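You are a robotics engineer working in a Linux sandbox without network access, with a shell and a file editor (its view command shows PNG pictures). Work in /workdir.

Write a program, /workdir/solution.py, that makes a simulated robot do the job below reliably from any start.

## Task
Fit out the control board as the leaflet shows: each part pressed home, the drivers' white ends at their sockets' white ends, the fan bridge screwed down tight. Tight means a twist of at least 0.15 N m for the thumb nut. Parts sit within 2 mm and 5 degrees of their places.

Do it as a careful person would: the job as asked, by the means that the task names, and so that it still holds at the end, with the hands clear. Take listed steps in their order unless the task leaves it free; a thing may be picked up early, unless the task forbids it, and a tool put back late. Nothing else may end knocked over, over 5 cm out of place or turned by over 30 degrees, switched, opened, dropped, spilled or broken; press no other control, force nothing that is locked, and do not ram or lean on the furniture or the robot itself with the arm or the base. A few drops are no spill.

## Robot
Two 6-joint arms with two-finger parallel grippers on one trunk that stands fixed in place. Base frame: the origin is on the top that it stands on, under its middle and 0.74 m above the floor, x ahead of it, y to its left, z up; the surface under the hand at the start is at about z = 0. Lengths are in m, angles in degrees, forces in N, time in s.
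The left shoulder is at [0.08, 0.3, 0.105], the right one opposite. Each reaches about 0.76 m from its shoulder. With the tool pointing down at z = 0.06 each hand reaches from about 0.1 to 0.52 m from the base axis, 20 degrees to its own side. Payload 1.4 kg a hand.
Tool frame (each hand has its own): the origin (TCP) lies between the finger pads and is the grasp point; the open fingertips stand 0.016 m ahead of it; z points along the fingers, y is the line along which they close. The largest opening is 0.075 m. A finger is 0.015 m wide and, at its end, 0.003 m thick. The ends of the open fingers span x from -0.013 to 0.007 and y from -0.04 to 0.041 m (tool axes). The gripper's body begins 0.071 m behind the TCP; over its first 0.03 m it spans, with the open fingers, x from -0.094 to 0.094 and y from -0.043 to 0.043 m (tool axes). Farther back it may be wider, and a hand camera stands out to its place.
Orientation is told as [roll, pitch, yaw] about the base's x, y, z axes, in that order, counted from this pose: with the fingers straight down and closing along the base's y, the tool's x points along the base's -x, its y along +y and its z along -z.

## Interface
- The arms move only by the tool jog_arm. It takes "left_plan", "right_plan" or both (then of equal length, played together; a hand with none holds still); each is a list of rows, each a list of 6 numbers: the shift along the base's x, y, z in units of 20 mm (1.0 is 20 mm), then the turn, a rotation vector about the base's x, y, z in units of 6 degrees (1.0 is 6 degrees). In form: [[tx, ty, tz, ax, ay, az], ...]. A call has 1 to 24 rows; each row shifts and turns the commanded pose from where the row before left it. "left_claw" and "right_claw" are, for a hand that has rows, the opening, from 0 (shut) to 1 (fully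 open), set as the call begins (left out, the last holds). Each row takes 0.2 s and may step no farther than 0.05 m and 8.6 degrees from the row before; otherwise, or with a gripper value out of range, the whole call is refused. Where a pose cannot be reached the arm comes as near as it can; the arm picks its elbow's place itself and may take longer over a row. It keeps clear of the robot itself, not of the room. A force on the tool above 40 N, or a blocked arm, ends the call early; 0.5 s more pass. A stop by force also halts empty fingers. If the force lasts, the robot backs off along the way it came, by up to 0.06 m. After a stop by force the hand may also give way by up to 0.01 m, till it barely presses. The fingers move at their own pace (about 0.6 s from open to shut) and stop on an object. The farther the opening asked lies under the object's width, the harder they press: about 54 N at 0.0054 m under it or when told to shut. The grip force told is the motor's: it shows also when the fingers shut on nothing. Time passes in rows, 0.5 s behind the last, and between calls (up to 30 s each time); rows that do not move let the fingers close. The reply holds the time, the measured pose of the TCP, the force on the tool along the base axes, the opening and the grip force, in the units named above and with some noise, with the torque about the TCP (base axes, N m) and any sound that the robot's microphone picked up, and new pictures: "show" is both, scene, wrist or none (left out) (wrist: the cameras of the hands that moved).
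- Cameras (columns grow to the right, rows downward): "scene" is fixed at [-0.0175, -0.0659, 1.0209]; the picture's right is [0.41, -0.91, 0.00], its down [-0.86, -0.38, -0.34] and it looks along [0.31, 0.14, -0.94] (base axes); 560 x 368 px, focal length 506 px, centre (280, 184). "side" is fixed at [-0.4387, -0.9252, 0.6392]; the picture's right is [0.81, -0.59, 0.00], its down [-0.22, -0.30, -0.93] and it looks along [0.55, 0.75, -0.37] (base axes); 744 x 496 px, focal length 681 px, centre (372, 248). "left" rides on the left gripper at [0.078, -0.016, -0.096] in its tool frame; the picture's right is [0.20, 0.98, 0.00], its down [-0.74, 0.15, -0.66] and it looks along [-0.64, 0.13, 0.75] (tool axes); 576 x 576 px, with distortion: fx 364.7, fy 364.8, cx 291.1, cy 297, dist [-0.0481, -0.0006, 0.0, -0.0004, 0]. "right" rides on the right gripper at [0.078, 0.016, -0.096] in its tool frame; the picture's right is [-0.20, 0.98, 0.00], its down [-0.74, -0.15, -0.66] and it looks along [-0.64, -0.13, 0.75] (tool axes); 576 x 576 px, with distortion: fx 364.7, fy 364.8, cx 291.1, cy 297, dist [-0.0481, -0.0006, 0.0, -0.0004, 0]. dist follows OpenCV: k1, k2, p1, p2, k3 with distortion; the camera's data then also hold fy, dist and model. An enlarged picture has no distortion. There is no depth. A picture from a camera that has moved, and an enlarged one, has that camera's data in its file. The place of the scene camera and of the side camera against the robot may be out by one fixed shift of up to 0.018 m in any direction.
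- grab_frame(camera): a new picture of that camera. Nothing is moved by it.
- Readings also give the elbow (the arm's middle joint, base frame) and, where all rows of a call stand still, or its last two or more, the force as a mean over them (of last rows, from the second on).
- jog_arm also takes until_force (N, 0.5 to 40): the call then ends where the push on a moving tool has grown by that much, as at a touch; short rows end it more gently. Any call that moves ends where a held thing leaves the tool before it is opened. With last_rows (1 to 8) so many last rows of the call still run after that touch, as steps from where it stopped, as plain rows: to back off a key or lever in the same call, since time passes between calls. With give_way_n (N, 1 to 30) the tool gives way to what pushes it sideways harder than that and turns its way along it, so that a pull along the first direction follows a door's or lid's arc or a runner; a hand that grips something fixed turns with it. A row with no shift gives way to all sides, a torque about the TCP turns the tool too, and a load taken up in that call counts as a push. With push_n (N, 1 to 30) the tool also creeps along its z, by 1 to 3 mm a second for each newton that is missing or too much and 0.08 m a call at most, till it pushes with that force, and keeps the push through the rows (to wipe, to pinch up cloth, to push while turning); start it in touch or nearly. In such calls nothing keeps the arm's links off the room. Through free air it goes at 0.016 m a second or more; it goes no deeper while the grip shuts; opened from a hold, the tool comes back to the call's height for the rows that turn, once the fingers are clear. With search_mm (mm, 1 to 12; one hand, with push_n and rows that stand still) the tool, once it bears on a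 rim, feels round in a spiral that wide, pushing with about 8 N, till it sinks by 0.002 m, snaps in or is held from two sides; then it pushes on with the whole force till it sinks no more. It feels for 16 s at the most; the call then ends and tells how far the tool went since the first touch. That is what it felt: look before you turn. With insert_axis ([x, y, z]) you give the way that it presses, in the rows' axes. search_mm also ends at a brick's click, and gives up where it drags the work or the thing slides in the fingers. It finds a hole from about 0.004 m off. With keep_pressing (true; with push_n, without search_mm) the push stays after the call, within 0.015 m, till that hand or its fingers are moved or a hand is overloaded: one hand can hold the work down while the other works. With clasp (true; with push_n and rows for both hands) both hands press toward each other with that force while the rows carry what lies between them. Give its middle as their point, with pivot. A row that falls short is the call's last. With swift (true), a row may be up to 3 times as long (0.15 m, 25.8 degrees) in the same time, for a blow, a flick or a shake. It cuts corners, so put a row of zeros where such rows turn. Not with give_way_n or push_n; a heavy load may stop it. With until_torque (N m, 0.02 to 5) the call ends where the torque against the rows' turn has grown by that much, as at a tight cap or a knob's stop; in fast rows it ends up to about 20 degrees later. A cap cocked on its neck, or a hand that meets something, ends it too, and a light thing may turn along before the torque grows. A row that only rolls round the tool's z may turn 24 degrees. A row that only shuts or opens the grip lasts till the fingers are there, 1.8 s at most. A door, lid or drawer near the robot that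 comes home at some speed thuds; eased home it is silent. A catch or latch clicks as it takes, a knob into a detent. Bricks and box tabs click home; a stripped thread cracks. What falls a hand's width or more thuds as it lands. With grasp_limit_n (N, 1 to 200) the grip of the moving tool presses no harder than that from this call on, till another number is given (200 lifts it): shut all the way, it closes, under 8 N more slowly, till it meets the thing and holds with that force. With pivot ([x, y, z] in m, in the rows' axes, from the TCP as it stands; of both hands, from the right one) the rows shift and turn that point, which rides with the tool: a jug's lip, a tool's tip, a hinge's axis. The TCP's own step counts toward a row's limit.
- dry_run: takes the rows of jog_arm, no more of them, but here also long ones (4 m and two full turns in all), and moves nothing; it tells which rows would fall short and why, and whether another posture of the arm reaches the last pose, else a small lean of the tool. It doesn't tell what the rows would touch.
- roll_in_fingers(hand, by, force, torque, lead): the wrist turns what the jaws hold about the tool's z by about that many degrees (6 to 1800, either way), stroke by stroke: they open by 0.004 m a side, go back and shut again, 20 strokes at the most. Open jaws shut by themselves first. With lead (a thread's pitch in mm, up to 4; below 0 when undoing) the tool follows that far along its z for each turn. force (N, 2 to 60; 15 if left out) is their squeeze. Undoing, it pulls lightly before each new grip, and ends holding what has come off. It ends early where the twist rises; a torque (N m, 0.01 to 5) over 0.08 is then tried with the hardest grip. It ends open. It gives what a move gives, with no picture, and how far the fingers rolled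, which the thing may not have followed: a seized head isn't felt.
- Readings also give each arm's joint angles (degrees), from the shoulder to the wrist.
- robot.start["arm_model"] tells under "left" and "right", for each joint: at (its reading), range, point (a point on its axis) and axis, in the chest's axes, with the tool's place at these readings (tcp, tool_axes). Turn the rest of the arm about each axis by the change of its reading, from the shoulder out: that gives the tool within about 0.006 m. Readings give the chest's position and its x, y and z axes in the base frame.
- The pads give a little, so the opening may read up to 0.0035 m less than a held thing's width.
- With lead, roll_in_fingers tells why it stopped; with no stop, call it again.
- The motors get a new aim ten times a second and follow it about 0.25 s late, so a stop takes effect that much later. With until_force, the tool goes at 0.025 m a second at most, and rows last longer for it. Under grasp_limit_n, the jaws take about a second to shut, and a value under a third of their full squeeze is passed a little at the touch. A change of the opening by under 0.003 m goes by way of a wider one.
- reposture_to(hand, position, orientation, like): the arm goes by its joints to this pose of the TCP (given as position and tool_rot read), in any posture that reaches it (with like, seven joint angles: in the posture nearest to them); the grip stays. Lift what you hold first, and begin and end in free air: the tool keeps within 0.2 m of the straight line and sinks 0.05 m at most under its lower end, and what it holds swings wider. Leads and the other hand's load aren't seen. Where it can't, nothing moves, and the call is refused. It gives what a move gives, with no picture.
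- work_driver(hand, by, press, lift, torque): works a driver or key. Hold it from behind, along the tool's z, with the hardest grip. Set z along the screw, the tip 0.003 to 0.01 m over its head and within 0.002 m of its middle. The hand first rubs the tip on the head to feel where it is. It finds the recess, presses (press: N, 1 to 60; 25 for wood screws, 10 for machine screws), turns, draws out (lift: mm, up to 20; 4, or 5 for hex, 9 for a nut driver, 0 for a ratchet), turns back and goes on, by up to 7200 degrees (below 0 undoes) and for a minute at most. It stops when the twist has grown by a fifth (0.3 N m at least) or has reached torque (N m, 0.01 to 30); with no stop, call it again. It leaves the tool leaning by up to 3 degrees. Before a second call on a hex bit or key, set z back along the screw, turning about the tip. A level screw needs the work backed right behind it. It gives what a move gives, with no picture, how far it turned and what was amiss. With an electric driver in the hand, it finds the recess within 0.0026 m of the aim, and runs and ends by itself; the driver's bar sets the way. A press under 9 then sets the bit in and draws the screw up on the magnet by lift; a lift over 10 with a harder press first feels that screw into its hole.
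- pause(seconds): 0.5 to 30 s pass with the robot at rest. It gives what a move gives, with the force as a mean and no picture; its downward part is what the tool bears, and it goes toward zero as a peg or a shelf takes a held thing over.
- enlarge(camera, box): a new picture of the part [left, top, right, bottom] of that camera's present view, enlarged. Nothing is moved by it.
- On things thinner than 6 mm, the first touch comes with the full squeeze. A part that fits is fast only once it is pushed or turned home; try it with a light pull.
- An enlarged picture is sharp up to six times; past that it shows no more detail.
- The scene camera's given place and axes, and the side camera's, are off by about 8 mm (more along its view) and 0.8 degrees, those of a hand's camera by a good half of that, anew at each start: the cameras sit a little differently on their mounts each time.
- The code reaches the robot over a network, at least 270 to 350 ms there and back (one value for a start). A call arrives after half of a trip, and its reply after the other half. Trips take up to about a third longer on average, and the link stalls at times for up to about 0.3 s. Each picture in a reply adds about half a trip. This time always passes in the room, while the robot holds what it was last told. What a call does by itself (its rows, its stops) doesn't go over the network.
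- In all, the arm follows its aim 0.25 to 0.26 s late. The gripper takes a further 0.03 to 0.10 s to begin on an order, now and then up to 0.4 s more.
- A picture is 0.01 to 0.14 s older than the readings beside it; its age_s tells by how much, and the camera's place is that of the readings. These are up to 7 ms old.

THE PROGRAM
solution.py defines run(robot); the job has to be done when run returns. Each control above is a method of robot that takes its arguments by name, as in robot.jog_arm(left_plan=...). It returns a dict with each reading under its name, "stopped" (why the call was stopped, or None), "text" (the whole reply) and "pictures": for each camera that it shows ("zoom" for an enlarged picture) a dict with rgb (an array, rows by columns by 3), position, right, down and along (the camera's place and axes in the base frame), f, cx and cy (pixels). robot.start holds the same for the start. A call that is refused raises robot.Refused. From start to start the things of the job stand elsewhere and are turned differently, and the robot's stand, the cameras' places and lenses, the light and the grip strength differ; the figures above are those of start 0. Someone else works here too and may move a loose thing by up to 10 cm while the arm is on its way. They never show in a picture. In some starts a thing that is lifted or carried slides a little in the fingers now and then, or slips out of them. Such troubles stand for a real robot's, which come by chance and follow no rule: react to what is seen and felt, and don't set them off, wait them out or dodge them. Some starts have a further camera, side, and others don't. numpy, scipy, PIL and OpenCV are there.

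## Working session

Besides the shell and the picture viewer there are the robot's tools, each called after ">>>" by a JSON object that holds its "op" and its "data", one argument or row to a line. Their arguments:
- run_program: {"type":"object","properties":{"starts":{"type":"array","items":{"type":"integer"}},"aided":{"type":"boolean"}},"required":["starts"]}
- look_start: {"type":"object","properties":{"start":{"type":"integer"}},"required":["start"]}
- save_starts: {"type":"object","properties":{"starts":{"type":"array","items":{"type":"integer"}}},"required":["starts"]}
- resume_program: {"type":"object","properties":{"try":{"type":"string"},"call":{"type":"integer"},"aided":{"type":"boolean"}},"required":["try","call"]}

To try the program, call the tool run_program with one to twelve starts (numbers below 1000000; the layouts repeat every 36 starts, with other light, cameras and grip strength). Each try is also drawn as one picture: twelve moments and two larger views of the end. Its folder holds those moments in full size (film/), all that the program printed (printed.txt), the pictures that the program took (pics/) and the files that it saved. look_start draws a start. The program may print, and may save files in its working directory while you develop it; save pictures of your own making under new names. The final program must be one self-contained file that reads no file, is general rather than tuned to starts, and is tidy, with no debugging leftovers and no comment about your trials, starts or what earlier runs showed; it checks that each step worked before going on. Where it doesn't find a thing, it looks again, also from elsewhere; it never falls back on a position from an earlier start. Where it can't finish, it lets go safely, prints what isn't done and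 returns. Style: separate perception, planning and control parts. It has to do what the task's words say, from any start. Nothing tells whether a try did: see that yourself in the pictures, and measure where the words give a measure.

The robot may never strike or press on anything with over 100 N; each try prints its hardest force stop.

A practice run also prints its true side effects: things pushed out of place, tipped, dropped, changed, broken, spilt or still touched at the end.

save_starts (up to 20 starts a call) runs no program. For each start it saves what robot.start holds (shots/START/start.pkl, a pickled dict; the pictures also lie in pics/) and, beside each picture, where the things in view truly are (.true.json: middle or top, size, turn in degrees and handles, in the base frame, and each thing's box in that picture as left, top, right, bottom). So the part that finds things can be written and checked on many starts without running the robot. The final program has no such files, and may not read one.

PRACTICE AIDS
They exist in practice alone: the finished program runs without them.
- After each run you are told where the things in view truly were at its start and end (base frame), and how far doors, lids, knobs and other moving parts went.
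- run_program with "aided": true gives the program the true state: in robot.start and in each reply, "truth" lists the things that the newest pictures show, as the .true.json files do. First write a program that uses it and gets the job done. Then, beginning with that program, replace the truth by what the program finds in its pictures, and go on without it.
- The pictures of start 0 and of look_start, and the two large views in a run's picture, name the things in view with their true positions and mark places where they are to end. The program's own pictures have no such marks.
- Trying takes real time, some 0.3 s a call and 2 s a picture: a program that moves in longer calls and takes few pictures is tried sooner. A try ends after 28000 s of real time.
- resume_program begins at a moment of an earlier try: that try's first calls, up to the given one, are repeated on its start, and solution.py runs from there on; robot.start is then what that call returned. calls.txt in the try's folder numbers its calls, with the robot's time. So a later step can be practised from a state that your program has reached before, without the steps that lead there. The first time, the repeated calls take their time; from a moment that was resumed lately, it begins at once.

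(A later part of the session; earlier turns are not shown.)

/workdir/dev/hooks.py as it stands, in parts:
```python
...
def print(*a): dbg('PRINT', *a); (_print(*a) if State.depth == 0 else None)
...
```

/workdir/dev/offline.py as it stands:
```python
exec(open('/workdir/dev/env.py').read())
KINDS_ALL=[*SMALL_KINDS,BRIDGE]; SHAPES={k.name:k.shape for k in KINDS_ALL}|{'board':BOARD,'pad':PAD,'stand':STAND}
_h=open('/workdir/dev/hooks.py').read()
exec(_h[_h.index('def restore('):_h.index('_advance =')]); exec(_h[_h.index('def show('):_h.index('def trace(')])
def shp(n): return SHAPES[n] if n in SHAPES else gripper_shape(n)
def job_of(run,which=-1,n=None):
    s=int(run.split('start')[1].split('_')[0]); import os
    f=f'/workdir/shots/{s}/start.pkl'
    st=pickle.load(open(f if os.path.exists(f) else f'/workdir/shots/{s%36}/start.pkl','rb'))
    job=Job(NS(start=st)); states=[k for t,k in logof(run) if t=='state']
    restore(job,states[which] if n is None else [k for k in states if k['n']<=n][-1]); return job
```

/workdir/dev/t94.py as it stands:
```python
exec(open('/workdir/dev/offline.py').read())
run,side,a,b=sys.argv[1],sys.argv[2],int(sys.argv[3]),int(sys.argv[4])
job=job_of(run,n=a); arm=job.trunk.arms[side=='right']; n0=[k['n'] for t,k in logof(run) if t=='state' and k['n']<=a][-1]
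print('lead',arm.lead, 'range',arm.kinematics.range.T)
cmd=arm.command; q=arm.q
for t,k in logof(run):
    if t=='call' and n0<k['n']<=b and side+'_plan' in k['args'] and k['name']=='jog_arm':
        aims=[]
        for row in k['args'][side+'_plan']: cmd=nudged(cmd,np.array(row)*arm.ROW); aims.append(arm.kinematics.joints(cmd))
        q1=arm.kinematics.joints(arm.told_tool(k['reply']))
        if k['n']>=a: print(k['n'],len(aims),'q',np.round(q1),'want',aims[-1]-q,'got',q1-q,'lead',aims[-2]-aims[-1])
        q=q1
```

```bash
cd /workdir; sed -n 545,680p runs/028_start99/debug.txt | cut -c1-190 | grep -v "measure_load\| board #\| seat #" | head -90
```

```text
 870 1756     reach_round thumb nut@[459.  -0.  11.] up[-0.  0.  1.] Move(1.1 L w23+11 lean -10>-10 final up[0. 0. 1.] org[-1.2  0.  24.8]) -> left err [-0.2 -0.4  0.2  0.2 -0.3  0. ] 
 873 1760    pick -> left F[ 0.3 -0.4  1.5] gap 21.3 
 873 1760    > insert left [370.8  65.6  50.6]
 887 1783     line_up left [370.8  65.6  50.6] -> None part-seat [ 0.4 -0.1 12.6 -0.2 -0.6 -5.5] F[-1.2 -0.1  0.2] gap 21.3 q3 80 
 891 1790     lower 78.54 -> None part-seat [-0.7  0.5  5.6  0.5  0.5 -5.5] F[-5.7  3.3  0.7] gap 21.3 
 893 1792    insert -> False  
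 896 1796    check_seat left thumb nut@[370.  66.  69.] up[-0. -0.  1.] [370.8  65.6  50.6] -> [-0.11  0.18  5.78 -0.59 -0.01 -0.4 ]  
 896 1796    > screw_down thumb nut@[371.  66.  67.] up[ 0. -0.  1.] [370.8  65.6  50.6]
 898 1802     check_seat left thumb nut@[371.  66.  67.] up[ 0. -0.  1.] [370.8  65.6  50.6] -> [ 0.14  0.33  5.57  0.43  0.02 -0.06]  
 907 1830     twists 0.05/-0.6
 908 1830     check_seat left thumb nut@[371.  66.  67.] up[-0. -0.  1.] [370.8  65.6  50.6] -> [-0.04  0.7   8.23 -0.99  0.08 -0.03]  
 916 1856     twists 0.04/-0.6
 917 1856     check_seat left thumb nut@[371.  67.  70.] up[ 0. -0.  1.] [370.8  65.6  50.6] -> [-0.16 -0.48  6.31 -0.06  0.15  0.25]  
 925 1882     twists -0.02/-0.3
 926 1882     check_seat left thumb nut@[371.  65.  68.] up[ 0. -0.  1.] [370.8  65.6  50.6] -> [ 0.01 -0.05  5.65  0.53 -0.16 -0.11]  
 933 1907     twists -0.02/0.2
 934 1907     check_seat left thumb nut@[371.  65.  67.] up[-0.  0.  1.] [370.8  65.6  50.6] -> [-0.15 -0.28  5.12 -0.12 -0.19 -0.26]  
 942 1933     twists 0.04/-0.3
 943 1933     check_seat left thumb nut@[371.  65.  67.] up[0. 0. 1.] [370.8  65.6  50.6] -> [-0.03 -0.64  4.81 -0.69 -0.54 -0.01]  
 951 1959     twists 0.04/-0.5
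 952 1959     check_seat left thumb nut@[371.  65.  66.] up[0. 0. 1.] [370.8  65.6  50.6] -> [-0.28 -0.41  4.12 -0.53 -0.23  0.03]  
 959 1983     twists 0.01/-0.8
 960 1983     check_seat left thumb nut@[370.  65.  66.] up[0. 0. 1.] [370.8  65.6  50.6] -> [-0.03 -0.55  3.74 -0.75 -0.83 -0.36]  
 967 2008     twists 0.02/-0.9
 968 2008     check_seat left thumb nut@[371.  65.  65.] up[0. 0. 1.] [370.8  65.6  50.6] -> [ 0.08 -0.52  3.1  -0.71 -0.86 -0.11]  
 976 2034     twists -0.05/-0.2
 977 2034     check_seat left thumb nut@[371.  65.  65.] up[0. 0. 1.] [370.8  65.6  50.6] -> [ 0.07 -0.5   2.67 -0.72 -0.95 -0.58]  
 986 2057     twists 0.03/0.2 0.08/-0.8 0.30/-2.2 0.56/-3.7
 987 2057     check_seat left thumb nut@[371.  65.  64.] up[0. 0. 1.] [370.8  65.6  50.6] -> [-0.19 -0.54  2.56 -0.63 -0.28 -0.38]  
 994 2074     twists 0.24/-1.6 0.35/-2.2
 995 2074     check_seat left thumb nut@[371.  65.  64.] up[0. 0. 1.] [370.8  65.6  50.6] -> [-0.24 -0.45  2.44 -0.68 -0.35  0.22]  
1003 2092     twists 0.40/-2.2 0.21/-2.1
1004 2092     check_seat left thumb nut@[371.  65.  64.] up[0. 0. 1.] [370.8  65.6  50.6] -> [-0.28 -0.41  2.4  -0.6  -0.12  0.13]  
1011 2109     twists 0.30/-2.5 0.36/-2.2
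1012 2109     check_seat left thumb nut@[371.  65.  64.] up[0. 0. 1.] [370.8  65.6  50.6] -> [-0.16 -0.43  2.41 -0.81 -0.42 -0.28]  
1019 2125     twists 0.45/-2.6 0.37/-2.7
1020 2125     check_seat left thumb nut@[371.  65.  64.] up[0. 0. 1.] [370.8  65.6  50.6] -> [-0.1  -0.53  2.51 -0.73 -0.61 -0.48]  
1027 2142     twists 0.50/-2.8 0.39/-3.0
1028 2142     check_seat left thumb nut@[371.  65.  64.] up[0. 0. 1.] [370.8  65.6  50.6] -> [-0.01 -0.5   2.5  -0.77 -0.84  0.14]  
1035 2158     twists 0.55/-3.1 0.47/-3.2
1036 2158     check_seat left thumb nut@[371.  65.  64.] up[0. 0. 1.] [370.8  65.6  50.6] -> [-0.01 -0.57  2.67 -0.79 -0.57  0.37]  
1042 2171     twists 0.58/-3.2
1042 2171    SETBACK in screw_down thumb nut@[371.  66.  67.] up[ 0. -0.  1.] [370.8  65.6  50.6] : the thumb nut did not get tight
1042 2171   PRINT left nut: the thumb nut did not get tight; trying again
1042 2171   > recover 
1044 2175   > advance thumb nut@[371.  65.  64.] up[0. 0. 1.] [370.8  65.6  50.6]
1046 2177    fan bridge #287 [0.9 0.6 0. ] sup 0.86 n 913
1047 2177    identify #288 thumb nut@[371.  65.  63.] up[-0.  0.  1.] ev 75 lead 60 sup 0.77 low 52.2
1047 2177    > screw_down thumb nut@[371.  65.  63.] up[-0.  0.  1.] [370.8  65.6  50.6]
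1049 2182     check_seat left thumb nut@[371.  65.  63.] up[-0.  0.  1.] [370.8  65.6  50.6] -> [0.01 0.06 1.54 1.12 0.   0.04]  
1057 2202     twists 0.34/-2.2 0.29/-1.9
1058 2202      fan bridge #293 [0.7 1.6 0.1] sup 0.79 n 655
1058 2202     check_seat left thumb nut@[371.  65.  63.] up[-0.  0.  1.] [370.8  65.6  50.6] -> [-0.01 -0.52  1.39 -0.05  0.27 -0.31]  
1059 2205   advance -> True  
1059 2205  fit -> True  
1059 2205  > fit right nut thumb nut [373.1 -86.4  50.6]
1059 2205   > advance thumb nut@[ 437. -188.   11.] up[ 0. -0.  1.] [373.1 -86.4  50.6]
1062 2212    identify #295 thumb nut@[ 438. -190.   11.] up[-0. -0.  1.] ev 80 lead 56 sup 0.78 low 0.2
1062 2212    plan thumb nut@[ 438. -190.   11.] up[-0. -0.  1.]  -> Move(1.0 R w23+11 lean 0>0 final up[0. 0. 1.] org[-4.  0. 25.])  (cpu 7)
1062 2212    > pick thumb nut@[ 438. -190.   11.] up[-0. -0.  1.] Move(1.0 R w23+11 lean 0>0 final up[0. 0. 1.] org[-4.  0. 25.])
1064 2225      refit #296 [ 0.5  0.5 -0.2  0.5 -0.4  0.3] sup 0.81
1067 2232      lower 25.01 -> None z 25.2 F[-1.9 -1.5  0.3] gap 33.6 
1067 2232     reach_round thumb nut@[ 438. -190.   11.] up[-0. -0.  1.] Move(1.0 R w23+11 lean 0>0 final up[0. 0. 1.] org[-4.  0. 25.]) -> right err [-0.2  0.6  0.2  0.1 -0.1  0. ] 
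1070 2236    pick -> right F[-8.3 -2.4 -2.6] gap 21.3 
1070 2236    > insert right [373.1 -86.4  50.6]
1082 2256     line_up right [373.1 -86.4  50.6] -> None part-seat [ 0.6  0.5 11.1  0.4  0.2  3.4] F[-0.9 -0.4 -1.2] gap 21.3 q3 69 
1085 2262     lower 78.31 -> None part-seat [-0.4  0.1  6.1 -0.1  0.9  3.4] F[-1.8 -1.6  3.1] gap 21.3 
1087 2264    insert -> False  
```

```bash
cd /workdir; python dev/t94.py 028_start99 left 335 360 | cut -c1-200 | awk 'NR<3 || NR%2' ; for r in 025_start65 025_start140 025_start67 028_start96 028_start99 028_start90 021_start83 021_start93; do python - $r <<'E'
import sys,re
L=open(f'/workdir/runs/{sys.argv[1]}/debug.txt').read().split('> screw_down')[1:]
for part in L:
    part=part.split('advance ->')[0].split('SETBACK')[0]
    hs=[l.split('-> [')[1].split(']')[0].split()[2] for l in part.split('\n') if 'check_seat' in l and '-> [' in l]
    print(sys.argv[1],' '.join(hs),'|',[l.split('twists')[1] for l in part.split('\n') if 'twists' in l][-1][-40:])
E
done
```

```text
lead {-1: array([-0.42, -0.91, -0.62, -0.32, -0.42, -0.27]), 1: array([0.39, 0.73, 0.62, 0.42, 0.56, 0.51])} range [[-148.  -88.    2.  -88.    2. -118.]
 [ 173.  118.  175.   88.  178.  118.]]
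335 4 q [  76.   19.  124.   18.  137. -110.] want [ 0.01  0.3   0.04 -0.83  0.3   0.12] got [ 0.02  0.15 -0.01 -0.08  0.23  0.03] lead [-0.    0.86 -0.02 -0.54  0.53 -0.01]
337 4 q [  76.   19.  124.   18.  138. -110.] want [-0.02  0.26 -0.   -0.68  0.2   0.12] got [ 0.23  0.41 -0.03 -0.18  0.8   0.14] lead [-0.    0.95 -0.   -0.56  0.58  0.  ]
339 4 q [  76.   19.  124.   17.  137. -109.] want [-0.57 -0.7  -0.02 -0.14 -1.45 -0.39] got [-0.45 -0.77  0.13  0.1  -1.27 -0.21] lead [-0.4  -0.89  0.   -0.   -0.48 -0.35]
342 4 q [  76.   19.  124.   17.  138. -109.] want [-0.04  0.34 -0.   -0.75  0.16  0.03] got [ 0.08  0.2  -0.06 -0.01  0.25  0.11] lead [ 0.01  0.9  -0.01 -0.54  0.48  0.01]
344 4 q [  76.   19.  124.   17.  138. -109.] want [-0.03  0.04 -0.01 -0.5   0.1   0.04] got [-0.04 -0.03  0.02 -0.03 -0.01 -0.05] lead [-0.    0.01  0.   -0.58  0.51 -0.  ]
347 4 q [  76.   20.  124.   17.  139. -109.] want [ 0.01  0.44  0.04 -0.67  0.57  0.06] got [ 0.3   0.64 -0.15 -0.11  1.04  0.22] lead [-0.01  0.92  0.01 -0.6   0.56  0.38]
349 4 q [  76.   19.  124.   17.  138. -110.] want [-0.34  0.01  0.01 -0.19 -0.12 -0.62] got [-0.03  0.1  -0.08  0.23  0.08 -0.41] lead [-0.47 -0.01 -0.01  0.04 -0.   -0.34]
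351 4 q [  76.   19.  124.   17.  138. -110.] want [-0.35  0.01 -0.01 -0.42 -0.11  0.57] got [ 0.01 -0.05  0.09 -0.23 -0.06  0.57] lead [-0.55  0.    0.01 -0.59  0.    0.42]
354 4 q [  76.   20.  124.   17.  139. -109.] want [-0.16  0.53 -0.01 -0.6   0.59 -0.05] got [ 0.11  0.2  -0.04 -0.04  0.35  0.11] lead [-0.    0.9   0.02 -0.58  0.61 -0.  ]
356 4 q [  76.   19.  124.   17.  138. -110.] want [-0.65 -0.47 -0.   -0.15 -1.36 -0.33] got [-0.45 -0.77  0.15 -0.02 -1.35 -0.61] lead [-0.55 -0.98  0.   -0.   -0.67 -0.44]
359 4 q [  76.   20.  124.   17.  139. -109.] want [-0.14  0.76 -0.07 -0.55  0.69  1.26] got [ 0.11  0.29 -0.02 -0.24  0.45  0.92] lead [ 0.    0.93  0.   -0.55  0.67  0.42]
025_start65 5.62 5.08 4.89 4.4 3.9 3.27 2.87 2.2 1.74 1.22 0.99 | -0.02/-0.4 0.13/-1.3 0.28/-2.4 0.53/-3.7
025_start65 5.55 5.37 4.98 4.34 3.92 3.23 2.75 2.06 1.76 1.34 1.05 |  0.00/-0.3 0.04/0.8 0.30/2.1 0.53/3.6
025_start140 5.47 5.4 4.83 4.28 3.82 3.23 2.69 2.16 1.62 1.11 1.06 | -0.09/-0.2 0.10/-1.2 0.33/-2.5 0.38/-2.8
025_start140 5.55 5.31 4.86 4.5 3.96 3.51 2.63 2.08 2. 1.39 1.24 | /0.1 0.04/0.1 0.15/1.5 0.39/2.8 0.62/4.3
025_start67 5.45 5.26 4.8 4.25 3.77 3.17 2.67 2.12 1.57 1.11 1.08 |  0.03/0.1 0.11/-0.7 0.27/-2.0 0.42/-3.1
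025_start67 5.69 5.51 5.19 4.37 3.93 3.49 2.88 2.53 2.03 1.4 1.25 |  0.08/0.5 0.12/1.2 0.25/2.5 0.49/3.7
028_start96 5.51 5.29 4.83 4.27 3.67 3.08 2.61 2.06 1.58 1.11 0.86 | -0.01/-0.2 0.07/-1.1 0.25/-1.7 0.50/-3.3
028_start96 5.62 5.14 4.85 4.29 3.82 3.16 2.79 2.26 1.52 1.41 1.01 |  0.04/0.4 0.13/1.5 0.40/2.9 0.45/2.9
028_start99 5.57 8.23 6.31 5.65 5.12 4.81 4.12 3.74 3.1 2.67 2.56 2.44 2.4 2.41 2.51 2.5 2.67 |  0.58/-3.2
028_start99 1.54 1.39 |  0.34/-2.2 0.29/-1.9
028_start99 5.57 5.11 4.61 4.48 4.06 3.28 2.93 2.5 1.96 1.27 1.18 |  0.03/0.0 0.04/0.7 0.25/1.9 0.52/3.4
028_start90 5.62 5.49 4.93 4.32 3.89 3.41 2.91 2.31 1.89 1.31 1.18 | -0.03/-0.0 0.10/-0.6 0.30/-1.6 0.41/-2.9
028_start90 5.55 5.16 4.91 4.05 3.84 3.03 2.95 2.03 1.79 1.2 1.1 | /0.1 0.02/0.4 0.14/1.4 0.36/2.7 0.39/3.0
021_start83 5.69 5.47 4.88 4.31 3.85 3.36 2.71 2.25 1.79 1.3 1.08 | -0.03/-0.4 0.07/-0.4 0.25/-1.7 0.42/-3.0
021_start83 5.5 5.32 4.7 4.32 3.66 3.28 2.76 2.27 1.78 1.28 1.1 | 0.5 -0.01/0.3 0.16/1.4 0.29/2.2 0.57/3.5
021_start93 5.49 5.28 4.73 4.29 4. 3.66 3.52 2.66 4.85 4.61 4.29 |  0.75/-3.6
021_start93 1.04 1.27 |  0.55/-3.7 0.39/-2.7
021_start93 5.57 5.21 4.63 4.16 3.69 3.43 3.01 2.23 1.66 1.34 1.22 |  0.04/0.3 0.10/1.2 0.33/2.4 0.53/3.5
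```

```bash
cd /workdir && wc -l src/*.py && cat src/60_control.py
```

```text
    20 src/00_head.py
   178 src/10_geometry.py
    74 src/15_kinematics.py
   186 src/20_models.py
   266 src/30_fit.py
   167 src/40_calibration.py
   115 src/45_parts.py
   243 src/46_bench.py
   199 src/50_space.py
   252 src/55_grasps.py
   297 src/60_control.py
   266 src/70_eyes.py
   291 src/74_hands.py
   157 src/80_job.py
  2711 total


# ======================================================================================
# Control: the arms
# ======================================================================================

class Setback(Exception):
    """A step did not go as planned and has to be tried afresh."""


def tool_pose(position, angles):
    """The pose of a tool that is given in the robot's terms."""
    return pose(np.array(position) * 1000, Rotation.from_euler("xyz", angles, degrees=True).as_matrix() @ DOWN)


class Arm:
    """One arm: its readings, its command, and moves that allow for the friction in its joints."""
    ROW = np.array([20.0, 20.0, 20.0, 6.0, 6.0, 6.0])
    GRAIN = np.array([0.1, 0.1, 0.1, 0.01, 0.01, 0.01])  # the robot rounds each row to this
    PLAY = np.array([0.15, 0.05, 0.05, 0.05, 0.05, 0.05])
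    FRICTION = np.array([0.42, 0.74, 0.62, 0.42, 0.5, 0.42])
    STEP_ERROR = np.array([0.15, 0.2, 0.18, 0.1, 0.1, 0.1])
    STIFFNESS = np.array([80.0, 80.0, 80.0, 40.0, 10.0, 10.0])  # N m per radian

    def __init__(self, robot, side, terrain):
        self.robot, self.side = robot, side
        start = robot.start
        self.lens = start["pictures"][side]
        self.kinematics = Kinematics(start["arm_model"][side], np.array(start["chest position"]))
        self.model = ArmModel(self.kinematics, inv(self.told_tool(start)) @ camera_pose(self.lens))
        self.reach = Reach(self.model, terrain)
        self.q, self.play, self.trim = self.kinematics.joints(self.told_tool(start)), np.zeros(6), np.eye(4)
        self.aim, self.command, self.in_step = self.q, self.told_tool(start), False
        self.lead = {-1: -self.FRICTION, 1: self.FRICTION.copy()}
        self.load, self.held, self.gripped = None, np.eye(4), 0.0  # the part in the fingers, its pose there, their gap
        self.shifts = 0.02 * np.eye(6, 7)  # normal equations for the shifts between the camera's told place and the readings
        self.take(start)

    # Readings

    def told_tool(self, reply):
        return tool_pose(reply[self.side + "_position"], reply[self.side + "_tool_rot"])

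    def pictured_tool(self, picture):
        """The tool's reading when a picture was taken. The camera's told place is off by fixed shifts, which are learned."""
        tool = camera_pose(picture) @ inv(self.model.told_mount)
        terms, miss = np.c_[np.eye(3), tool[:3, :3]], tool[:3, 3] - self.reading[:3, 3]
        if np.linalg.norm(miss) < 4:
            self.shifts += terms.T @ np.c_[terms, miss]
        return shifted(tool, -terms @ np.linalg.solve(self.shifts[:, :6], self.shifts[:, 6]))

    def note(self, told_tool):
        q = self.kinematics.joints(told_tool)
        self.play, self.q = np.clip(self.play + (q - self.q) / self.PLAY, -1, 1), q

    def take(self, reply):
        self.reading = self.told_tool(reply)
        self.note(self.reading)
        self.gap, self.torque = reply[self.side + "_finger_gap"] * 1000, reply[self.side + "_torque"]
        return reply

    @property
    def tool(self):
        return self.trim @ self.model.tool(self.q, self.play)

    @property
    def carried(self):
        return self.tool @ self.held

    @property
    def lag(self):
        """How far the tool is held back from its command."""
        return pose_gap(self.command, self.kinematics.forward(self.q))[0]

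    def joints_for(self, tool):
        """Joints for a tool pose, leaned as little as it takes to reach it."""
        axis = unit(np.cross(EZ, tool[:3, 3] - self.kinematics.base))
        for lean in sorted(np.arange(-20, 20.5, 1.0), key=abs):
            q = self.model.joints(inv(self.trim) @ pose(tool[:3, 3], rot(axis * lean) @ tool[:3, :3]), self.play)
            margins = np.minimum(q - self.kinematics.range[:, 0], self.kinematics.range[:, 1] - q)
            if np.all(margins > (-3, 0.8, 6, 0.8, -3, -3)):
                return q
        raise Setback(f"the {self.side} arm can't reach there")

    def is_barred(self, q):
        """Whether the robot would keep the arm from taking these joints."""
        row = difference(self.kinematics.forward(q), self.command) / self.ROW
        with suppress(self.robot.Refused):
            return "no clear posture" in self.robot.dry_run(**{self.side + "_plan": [row.tolist()]})["text"]
        return False

    def view(self, point=None, radius=0.0):
        """A picture of the whole field of the hand's camera, or enlarged round a point."""
        box = np.array([0, 0, 576, 576])
        if point is not None:
            local = apply(inv(self.tool @ self.model.mount), point)
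            half = np.clip(self.lens["f"] * radius / local[2], 48, 288)
            slopes = local[:2] / local[2]
            middle = self.lens["f"] * slopes * (1 - 0.048 * slopes @ slopes) + (self.lens["cx"], self.lens["cy"])
            box = np.tile(np.round(np.clip(middle, half, 576 - half) - half), 2) + np.repeat([0, np.floor(2 * half)], 2)
        picture = self.robot.enlarge(camera=self.side, box=[int(v) for v in np.clip(box, 0, 576)])["pictures"]["zoom"]
        self.note(self.pictured_tool(picture))
        return View(picture, self.tool @ self.model.mount)

    def blockers(self):
        """What of the hand stands in its camera's way."""
        return [(gripper_shape(round(self.gap)), self.tool)] + ([(self.load.kind.shape, self.carried)] if self.load else [])

    # Commands

    def call(self, control, **arguments):
        try:
            return self.take(getattr(self.robot, control)(**arguments))
        except self.robot.Refused as refusal:
            raise Setback(f"the {self.side} arm refused: {refusal}") from None

    def jog(self, path, opening=None):
        """Commands the joints along a path, a row or more for each point of it."""
        path = [self.aim, *np.clip(path, self.kinematics.range[:, 0] + 0.3, self.kinematics.range[:, 1] - 0.3)]
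        path = np.concatenate([resample(np.array(pair), self.kinematics, 1.12)[1:] for pair in zip(path[:-1], path[1:])])
        claw = {} if opening is None else {self.side + "_claw": float(np.clip(opening / FULL_OPENING, 0, 1))}
        for first in range(0, len(path), 24):
            command, rows = self.command, []
            for aim in path[first:first + 24]:
                step = np.round(difference(self.kinematics.forward(aim), command) / self.GRAIN) * self.GRAIN
                command = nudged(command, step)
                rows.append((step / self.ROW).tolist())
            reply = self.call("jog_arm", **{self.side + "_plan": rows}, **claw)
            self.aim, self.command = aim, command
            if reply["stopped"] or "out of reach" in reply["text"]:
                self.aim, self.command, self.in_step = self.q, self.told_tool(reply), False
                raise Setback(f"the {self.side} arm stopped early: {reply['stopped'] or 'out of reach'}")
        return reply

    def restart(self):
        """Goes by the joints to where it stands; after that the command is exactly known again."""
        q = np.clip(self.q, self.kinematics.range[:, 0] + 2, self.kinematics.range[:, 1] - 2)
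        tool = self.kinematics.forward(q)
        position = (tool[:3, 3] / 1000).round(4).tolist()
        angles = Rotation.from_matrix(tool[:3, :3] @ DOWN).as_euler("xyz", degrees=True).round(1).tolist()
        self.in_step = True
        self.call("reposture_to", hand=self.side, position=position, orientation=angles, like=np.insert(q, 2, 0.0).tolist())
        self.aim, self.command = q, tool_pose(position, angles)

    def slack(self):
        """The command's lead on the joints at which they have no urge either way."""
        return (self.lead[1] + self.lead[-1]) / 2

    def bearing(self, force, point):
        """The command's lead on the joints with which a point of the tool exerts this force."""
        levers = np.degrees(self.kinematics.jacobian(self.q, point)[:3]) / 1000
        return np.degrees(force @ levers / self.STIFFNESS)

    def follow(self, way, pace=1.0, opening=None, dwell=2, bearing=0.0):
        """Moves along joint waypoints, leading each joint by its friction and by any bearing."""
        path = resample(np.array(way), self.kinematics, pace, ease=np.abs(way[-1] - way[0]).max() > 3) + bearing
        ways, leads = np.zeros(6), []
        for move in np.diff(path, axis=0):
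            ways = np.where(np.abs(move) > 0.02, np.sign(move), ways)
            leads.append(np.select([ways > 0, ways < 0], [self.lead[1], self.lead[-1]], self.slack()))
        commands = path[1:] + leads
        self.jog([*commands, *[commands[-1]] * dwell, path[-1] + self.slack()], opening)

    def glide(self, tool, pace=0.3):
        """Moves the tool along a straight line."""
        start = self.tool
        step = difference(tool, start)
        count = int(np.linalg.norm(step[:3]) / 10) + 1
        self.follow([self.q] + [self.joints_for(nudged(start, step * (k + 1) / count)) for k in range(count)], pace)

    def rise(self, shift, pace=0.3):
        """Shifts the tool as nearly as the arm can."""
        self.follow([self.q] + [self.reach.lifted(self.q, shift * share) for share in (0.25, 0.5, 0.75, 1)], pace, dwell=1)

    def nudge(self, step):
        """Turns the joints by small amounts, and learns from how far they went."""
        before = self.q
        self.follow([before, before + step])
        for joint in np.flatnonzero(np.abs(step) > 0.02):
            way = int(np.sign(step[joint]))
            lead = self.lead[way][joint] + np.clip(0.4 * (before[joint] + step[joint] - self.q[joint]), -0.1, 0.1)
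            self.lead[way][joint] = way * np.clip(way * lead, 0.35 * self.FRICTION[joint], 1.7 * self.FRICTION[joint])

    def settle(self, tool, tolerance, point=(0, 0, 0), rounds=5):
        """Brings a point of the tool to its goal with as few and as light joints as will do; tells if it is there."""
        tolerance = np.asarray(tolerance, float)
        for remaining in range(rounds, -1, -1):
            now = self.tool @ pose(point)
            error = difference(tool @ pose(point), now) / tolerance
            if np.abs(error).max() <= 1 or not remaining:
                return np.abs(error).max() <= 1
            J = self.kinematics.jacobian(self.q + self.model.errors[:6], now[:3, 3]) / tolerance[:, None]
            options = []
            for used in itertools.product((0.0, 1.0), repeat=6):
                A = J * used
                step = np.linalg.solve(A.T @ A + 0.01 * np.eye(6), A.T @ error)
                left = np.abs(error - A @ step)
                options.append((np.sum(left ** 2) + np.sum((A * self.STEP_ERROR) ** 2) + 100 * max(left.max() - 0.7, 0), step))
            self.nudge(min(options, key=lambda option: option[0])[1])

    def raised(self, tool, height):
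        """The pose from which the shoulder alone brings the tool down by this height to the one given."""
        q = self.joints_for(tool)
        q[1] += height / self.kinematics.jacobian(q, tool[:3, 3])[2, 1]
        return self.trim @ self.model.tool(q, self.play)

    def lower(self, level):
        """Lowers the tool to a level, or till it rests lightly on something, by the shoulder alone."""
        rate = self.kinematics.jacobian(self.q, self.tool[:3, 3])[2, 1]
        command, way = self.q + self.slack(), -np.sign(rate)
        command[1] = self.q[1] + way * 0.7 * self.FRICTION[1]
        for attempt in range(4):
            above, before = self.tool[2, 3] - level, self.q[1]
            if above < 0.5:
                break
            command[1] -= 0.9 * min(above, 2.5 if attempt else np.inf) / rate
            self.jog([*np.linspace(self.aim, command, int(above / 2.5) + 2)[1:], command])
            if way * (command[1] - self.q[1]) > self.FRICTION[1] + 0.6 and abs(self.q[1] - before) < 0.15 + (not attempt) * 9:
                break

    def push(self, force, point):
        """Bears down on a point with so many newtons; tells whether a part was heard to snap home."""
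        command = self.q + self.slack() + self.bearing(-EZ * force, point)
        return "snap" in self.jog([(self.aim + command) / 2, command, command, command])["text"]

    def relax(self):
        """Lets go of any push."""
        self.jog(np.linspace(self.aim, self.q + self.slack(), 4)[1:])

    def grip(self, opening):
        self.jog([self.q + self.slack()] * 3, opening)


class Trunk:
    """Both arms; it takes them through free air."""

    def __init__(self, robot, bench):
        self.bench = bench
        self.arms = [Arm(robot, side, bench.terrain) for side in ("left", "right")]
        self.body = [box_between(pose(), (-55, -55, 0), (55, 55, 95)), box_between(pose((0, 0, 60), rot(EY * -19)), (-25, -25, 0), (20, 25, 600)),
                     box_between(pose(), (-150, -260, 0), (0, 260, 150))]
        self.feet = [pose((*arm.kinematics.base[:2], 0)) for arm in self.arms]
        self.body += [box_between(foot, (-38, -103, 0), (38, 103, 6)) for foot in self.feet]
        bench.terrain.take([], [circle(*foot[:2, 3], 220) for foot in self.feet])

    def other(self, arm):
        return self.arms[arm is self.arms[0]]

    def nearest(self, point):
        """The arms, first the one that suits a point best."""
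        return sorted(self.arms, key=lambda arm: 70 * self.is_parked(arm) - 2 * arm.reach.side * point[1])

    def parking(self, arm):
        return arm.kinematics.joints(pose((270, 420 * arm.reach.side, 170), rot(EZ * 25 * arm.reach.side) @ DOWN))

    def is_parked(self, arm):
        return np.abs(arm.q - self.parking(arm)).max() < 5

    def boxes(self, arm, without=(), parked=True, snug=False):
        """Everything besides the terrain that this arm has to keep clear of; the feet with room to spare, or snug."""
        other = self.other(arm)
        feet = [box_between(foot, *(((-30, -30, 0), (30, 30, 100)) if snug else ((-45, -45, 0), (55, 45, 140)))) for foot in self.feet]
        return self.bench.boxes([*without, arm.load]) + self.body + feet + other.reach.bulk(self.parking(other) if parked else other.q)

    def park(self, arm):
        if not self.is_parked(arm):
            self.move(arm, self.parking(arm))

    def has_room(self, side, tool):
        """Whether an arm keeps clear of the robot's body at a tool pose and over it; where it is folded up, the robot is asked."""
        arm = self.arms[side]
        folded = [q for q in arm.model.rough_joints(np.array([tool, shifted(tool, EZ * 35)])) if q[2] > 128]
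        if folded:
            self.park(self.other(arm))
        return not any(map(arm.is_barred, folded))

    def travel(self, arm, goal, opening=None):
        """Takes an arm to these joints, after the other has got out of the way."""
        self.park(self.other(arm))
        self.move(arm, goal, opening)

    def move(self, arm, goal, opening=None):
        hand = arm.reach.hand(max(arm.gap, opening or 0), load=arm.load and (arm.load.kind.shape, arm.held))
        try:
            if not arm.in_step:
                arm.restart()
            way = arm.reach.route(arm.q, goal, hand, self.boxes(arm, parked=False))
            if way is None:
                raise Setback(f"no clear way for the {arm.side} arm")
            arm.trim = np.eye(4)
            arm.follow(way, 0.8 if arm.load else 1.0, opening, dwell=1)
            if arm.lag > 25:
                arm.relax()
                raise Setback(f"the {arm.side} arm was held back")
        except Setback:
            arm.reach.shunned.append(goal)
            raise
```

```bash
cd /workdir && cat src/74_hands.py
```

```text
# ======================================================================================
# Handling: taking parts, setting them down and putting them home
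# ======================================================================================

PUSHES = (10, 16, 22, 27, 31)
FINGERTIPS = np.array([-0.8, 0, 16])
NUT_TWIST = 0.28  # N m as read, mean of two readings; friction in the wrist takes a little of it


def clear_height(tool, part):
    """How far a tool at a part has to rise for its fingertips to be well over it."""
    return part.corners[:, 2].max() - apply(tool, FINGER_CORNERS)[:, 2].min() + 16


class Hands:
    """The steps of the work; each one checks its outcome and raises a Setback if that is amiss."""

    def __init__(self, eyes):
        self.eyes, self.trunk, self.bench = eyes, eyes.trunk, eyes.bench

    def costs(self, arm, tools, opening, without=(), lift=0.0):
        return arm.reach.costs(tools, arm.reach.hand(opening), self.trunk.boxes(arm, without), lift, least=-0.7)

    # Taking and setting down

    def reach_round(self, part, move):
        """Brings the open fingers round a part."""
        arm, opening, part.pose = self.trunk.arms[move.arm], move.width + move.spare, move.source
        goal = part.pose @ move.grasp
        way_up = unit(EZ - goal[:3, 1] * goal[2, 1])
        height = clear_height(goal, part)
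        self.trunk.travel(arm, arm.joints_for(shifted(goal, way_up * height)), opening)
        if not self.eyes.refit(arm, part):
            raise Setback(f"the {part.kind.name} is no longer where it was")
        seen = part.pose
        self.bench.ground(part)
        arm.trim = part.pose @ inv(seen) @ arm.trim
        planned, goal = goal, part.pose @ move.grasp
        if np.any(np.array(pose_gap(goal, planned)) > 4) and np.isinf(self.costs(arm, shifted(goal, 2 * EZ)[None], opening, [part])):
            raise Setback(f"the {part.kind.name} has shifted")
        fine = min(move.spare / 12, 0.8)
        over = shifted(goal, way_up * (height - 11))
        arm.glide(over)
        arm.settle(over, (2.5 * fine, 2.5 * fine, 3, 1.5, 1.5, 2), rounds=2)
        ready = arm.raised(goal, 3.0)
        arm.glide(ready, 0.15)
        arm.settle(ready, (fine, fine, 1.8, 1.2, 1.2, 1.5), rounds=3)
        to_the_table = apply(goal, FINGER_CORNERS)[:, 2].min() < part.corners[:, 2].min() + 2.2
        arm.lower(goal[2, 3] - 4.5 * to_the_table)
        return arm

    def pick(self, part, move):
        part.misses += 1
        arm = self.reach_round(part, move)
        for _ in range(2):
            with suppress(Setback):
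                arm.grip(0.0)
                break
        if not (1 if move.rough else move.width - 4.5) < arm.gap < move.width + 2:
            arm.grip(move.width + move.spare)
            raise Setback(f"the {part.kind.name} was not gripped")
        arm.load, arm.held, arm.gripped = part, inv(arm.tool) @ part.pose, arm.gap
        if self.way_out(arm).any():
            self.work_loose(arm)
        self.lift(arm)
        if not self.eyes.measure_load(arm) and not move.rough:
            raise Setback(f"the {part.kind.name} can't be made out in the fingers")
        part.misses = 0
        return arm

    def way_out(self, arm):
        return way_out(arm.load.kind, arm.carried, self.bench.board)

    def work_loose(self, arm):
        """Draws a load that is caught in the printed board out sideways, twisting it to and fro till it gives."""
        start, outward = arm.carried, unit(self.way_out(arm))
        for stroke in range(40):
            origin = arm.carried[:3, 3]
            twisted = pose((*origin[:2], start[2, 3]), rot(EZ * 16 * (-1) ** stroke) @ start[:3, :3])
            bearing = arm.bearing(9 * outward + 6 * EZ, origin)
            arm.follow([arm.q, arm.joints_for(twisted @ inv(arm.held))], dwell=0, bearing=bearing)
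            if np.linalg.norm(arm.carried[:3, 3] - origin) > 12:
                break
        arm.relax()

    def lift(self, arm):
        """Raises the hand; a load that turns out to be caught is let go of where it is."""
        level = arm.tool[2, 3]
        arm.rise(EZ * 32)
        if arm.load and (arm.lag > 14 and arm.tool[2, 3] < level + 16 or self.way_out(arm).any()):
            name = arm.load.kind.name
            arm.relax()
            self.let_go(arm, RELEASE_OPENING)
            raise Setback(f"the {name} is caught")

    def let_go(self, arm, spare):
        """Opens the fingers and draws them up and away."""
        part, part.pose = arm.load, arm.carried
        part.covariance = np.linalg.inv(belief(2, 3))
        arm.load = None
        arm.grip(arm.gap + 1 + spare)
        arm.rise(EZ * clear_height(arm.tool, part))

    def set_down(self, arm, target=None):
        """Sets the load down at the target, or else wherever it can rest."""
        part = arm.load
        spots = free_spots(self.trunk.boxes(arm), self.bench.terrain, arm.tool[:3, 3], part.kind.shape.reach)
        targets = [resting_pose(part.kind, spot, up, heading) for up in part.kind.rests for spot in spots for heading in range(0, 360, 20)]
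        targets = np.array([part.pose] + targets + ([] if target is None else [target]))
        costs = np.min([self.costs(arm, pose(EZ * drop) @ targets @ inv(arm.held), arm.gap + RELEASE_OPENING) + drop for drop in (2.5, 6)], axis=0)
        costs[0] = min(costs[0] + 25, 99)
        if target is not None:
            costs[:-1] += 10 + 10 * np.linalg.norm(targets[:-1, 2, :3] - target[2, :3], axis=1)
        target = targets[costs.argmin()]
        self.trunk.travel(arm, arm.joints_for(shifted(target @ inv(arm.held), EZ * 26)))
        self.eyes.measure_load(arm)
        goal = target @ inv(arm.held)
        ready = arm.raised(goal, 5.0)
        arm.glide(ready, 0.2)
        arm.settle(ready, (3, 3, 2.5, 0.8, 0.8, 3), rounds=3)
        arm.lower(goal[2, 3] - 1.5)
        self.let_go(arm, 10)
        self.bench.ground(part)

    # Putting home

    def line_up(self, arm, seat):
        """Brings the load's pins, or its holes, just over their place."""
        kind = arm.load.kind
        entry = shifted(seat, EZ * kind.pins)
        shift, tilt, turn = kind.leeway
        for attempt in range(7):
            self.eyes.register(arm, entry[:3, 3], kind.shape.reach + 22)
            goal = arm.raised(entry @ inv(arm.held), 3.5)
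            tip = apply(arm.held, EZ * kind.shape.lo[:, 2].min())
            tolerance = np.array([shift, shift, 1.5, tilt, tilt, turn]) * (1.4 + 0.3 * max(attempt - 2, 0))
            if arm.settle(goal, tolerance, tip, rounds=0):
                return
            if pose_gap(arm.tool, goal)[0] > 4:
                arm.glide(shifted(goal, EZ * 1.5), 0.15)
            arm.settle(goal, tolerance / 1.4, tip)
        raise Setback(f"the {kind.name} could not be lined up")

    def insert(self, arm, seat):
        """Puts the load into its place as far as the hand can follow; tells whether it snapped home."""
        part, kind = arm.load, arm.load.kind
        seats, heights = like_poses(kind, seat), np.arange(0, kind.pins - 1.4, 0.75)
        costs = np.array([self.costs(arm, pose(EZ * (height + 1)) @ seats @ inv(arm.held), arm.gap + 2) + height for height in heights])
        entries = pose(EZ * kind.pins) @ seats @ inv(arm.held)
        costs += arm.reach.joint_costs(entries) + arm.reach.sway(entries) + np.nan_to_num(np.abs(arm.model.rough_joints(entries)[:, 5])) / 60
        if np.isinf(costs.min()):
            raise Setback(f"the {kind.name} sits badly in the fingers")
        seat = seats[costs.min(0).argmin()]
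        floor = heights[np.isfinite(costs[:, costs.min(0).argmin()])][0]
        self.trunk.travel(arm, arm.joints_for(shifted(seat @ inv(arm.held), EZ * (kind.pins + 16))))
        for _ in range(4):
            self.line_up(arm, seat)
            snapped = (self.slip_on if kind in (BRIDGE, NUT) else self.push_in)(arm, seat, floor)
            if snapped is not None:
                arm.relax()
                return snapped
            arm.rise(EZ * 9, 0.15)
        raise Setback(f"the {kind.name} would not go in")

    def push_in(self, arm, seat, floor):
        """Pushes the load in, no lower than the floor; None if it missed, else whether it snapped home."""
        kind = arm.load.kind
        arm.lower(arm.tool[2, 3] - (arm.carried[2, 3] - seat[2, 3]) + max(kind.pins - 3, floor))
        for force in PUSHES if angle_between(arm.tool[:3, 2], -EZ) < 30 else PUSHES[:2]:
            if floor and arm.carried[2, 3] - seat[2, 3] < floor + 0.3:
                break
            if arm.push(force, arm.carried[:3, 3]):
                return True
            if force == PUSHES[0] and arm.carried[2, 3] - seat[2, 3] > kind.pins - 2.5:
                self.eyes.register(arm, seat[:3, 3], kind.shape.reach + 22)
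                if arm.carried[2, 3] - seat[2, 3] > kind.pins - 0.9:
                    return None
        return False

    def slip_on(self, arm, seat, floor):
        """Lowers the load over its studs; None if it missed."""
        kind = arm.load.kind
        arm.lower(arm.tool[2, 3] - (arm.carried[2, 3] - seat[2, 3]) + kind.pins - 4.5)
        self.eyes.register(arm, seat[:3, 3], kind.shape.reach + 22)
        ends = apply(arm.carried, [(x, 0, 0) for x in (POST_X if kind is BRIDGE else [0])])
        if ends[:, 2].max() - seat[2, 3] > kind.pins - 0.9:
            return None
        if kind is BRIDGE:
            arm.glide(seat @ inv(arm.held), 0.1)
            arm.push(4, arm.carried[:3, 3])
        return False

    def hover(self, part, seat):
        """Brings the fingertips, a little apart, over a part that stands in its place; gives the arm and the tool's pose on the part."""
        shape = part.kind.shape
        top, opening = apply(seat, EZ * shape.hi[:, 2].max()), 2 * shape.hi[:, 0].max() - 8.5
        turns = np.array(list(itertools.product((-90, 90), range(-16, 17, 4))))
        tools = np.array([pose(top, seat[:3, :3] @ rot(EZ * heading) @ rot(EY * lean) @ DOWN) @ pose(-FINGERTIPS) for heading, lean in turns])
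        costs = np.array([self.costs(arm, tools, opening, [part], part.kind.pins + 4) + np.abs(turns[:, 1]) / 2 + self.trunk.is_parked(arm)
                          for arm in self.trunk.arms])
        side, k = np.unravel_index(costs.argmin(), costs.shape)
        if np.isinf(costs[side, k]):
            raise Setback(f"the {part.kind.name} can't be reached from above")
        arm = self.trunk.arms[side]
        self.trunk.travel(arm, arm.joints_for(shifted(tools[k], EZ * (part.kind.pins + 22))), opening)
        return arm, tools[k]

    def press(self, arm, part, tool):
        """Presses a part home with the fingertips."""
        goal = shifted(tool, apply(part.pose, EZ * part.kind.shape.hi[:, 2].max()) - apply(tool, FINGERTIPS))
        ready = arm.raised(goal, 4.0)
        arm.glide(ready, 0.2)
        arm.settle(ready, (0.8, 0.8, 2, 1.5, 1.5, 4), FINGERTIPS, rounds=3)
        arm.lower(goal[2, 3] - 1.5)
        snapped = any(arm.push(force, apply(arm.tool, FINGERTIPS)) for force in PUSHES)
        arm.relax()
        arm.rise(EZ * 26)
        return snapped

    def screw_down(self, nut, seat):
        """Turns a nut that stands on its stud, stroke by stroke, till it is down and tight."""
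        plans = [plan_stroke(arm.reach, seat, self.trunk.boxes(arm, [nut])) for arm in self.trunk.arms]
        arm, (_, run) = max(zip(self.trunk.arms, plans), key=lambda option: option[1][0] - 30 * self.trunk.is_parked(option[0]))
        if len(run) * STROKE_STEP < 60:
            raise Setback("there is no room to turn the thumb nut")
        opening, tight, heights = NUT.holds[0][1] + SPARE_OPENING, False, []
        patience = int(2 * 360 / (len(run) * STROKE_STEP)) + 3
        self.trunk.travel(arm, arm.joints_for(shifted(run[0], EZ * 36)), opening)
        while len(heights) <= patience or min(heights[-patience:]) < min(heights[:-patience]) - 0.2:
            offset = self.eyes.check_seat(arm, nut, seat)
            if offset is None or np.hypot(*offset[:2]) > 3:
                raise Setback("the thumb nut is not on its stud")
            if tight and offset[2] < 1.8:
                return arm.rise(EZ * 30)
            heights.append(offset[2])
            tools = pose((*offset[:2], max(offset[2], 0))) @ run
            if arm.tool[2, 3] > tools[0, 2, 3] + 4:
                arm.glide(tools[0], 0.2)
            arm.settle(tools[0], (0.6, 0.6, 1.5, 1.5, 1.5, 5), EZ * 7, rounds=3)
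            tight = self.stroke(arm, tools, opening, 5 if offset[2] < 2.8 else len(run))
        raise Setback("the thumb nut did not get tight")

    def stroke(self, arm, tools, opening, at_a_time):
        """Grips a nut, turns it through these tool poses or till it is tight, lets go and turns back; tells if it is tight."""
        way, twists = np.array([arm.joints_for(tool) for tool in tools]), [0.0, 0.0]
        try:
            arm.grip(0.0)
            turning = way + (arm.q - way[0]) * (1, 1, 1, 1, 1, 0)
            for first in range(1, len(way), at_a_time):
                arm.follow([arm.q, *turning[first:first + at_a_time]], bearing=arm.bearing(-6 * EZ, arm.tool[:3, 3]))
                twists.append(arm.torque[2])
                if np.mean(twists[-2:]) > NUT_TWIST:
                    break
        finally:
            arm.grip(opening)
        arm.follow([arm.q, *way[:first + at_a_time - 1][::-1]])
        return np.mean(twists[-2:]) > NUT_TWIST

    # After a setback

    def back_off(self, arm):
        if arm.load and abs(arm.gap - arm.gripped) > 3.5:
            self.eyes.lose(arm.load, arm.carried[:3, 3])
            arm.load = None
        for _ in range(2):
            with suppress(Setback):
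                arm.relax()
                if arm.tool[2, 3] < 85:
                    self.lift(arm)
                break

    def recover(self):
        """Gets both hands empty and into free air."""
        for arm in self.trunk.arms:
            if not self.trunk.is_parked(arm) or arm.load:
                arm.reach.shunned.append(arm.q)
                self.back_off(arm)
            for _ in range(4):
                if arm.load:
                    try:
                        self.set_down(arm)
                    except Setback:
                        self.back_off(arm)
            if arm.load:
                with suppress(Setback):
                    lowest = apply(arm.carried, arm.load.kind.shape.corners)[:, 2].min()
                    arm.glide(shifted(arm.tool, EZ * (self.bench.level_under(arm.tool[:3, 3]) - lowest)), 0.15)
                with suppress(Setback):
                    self.let_go(arm, RELEASE_OPENING)
```

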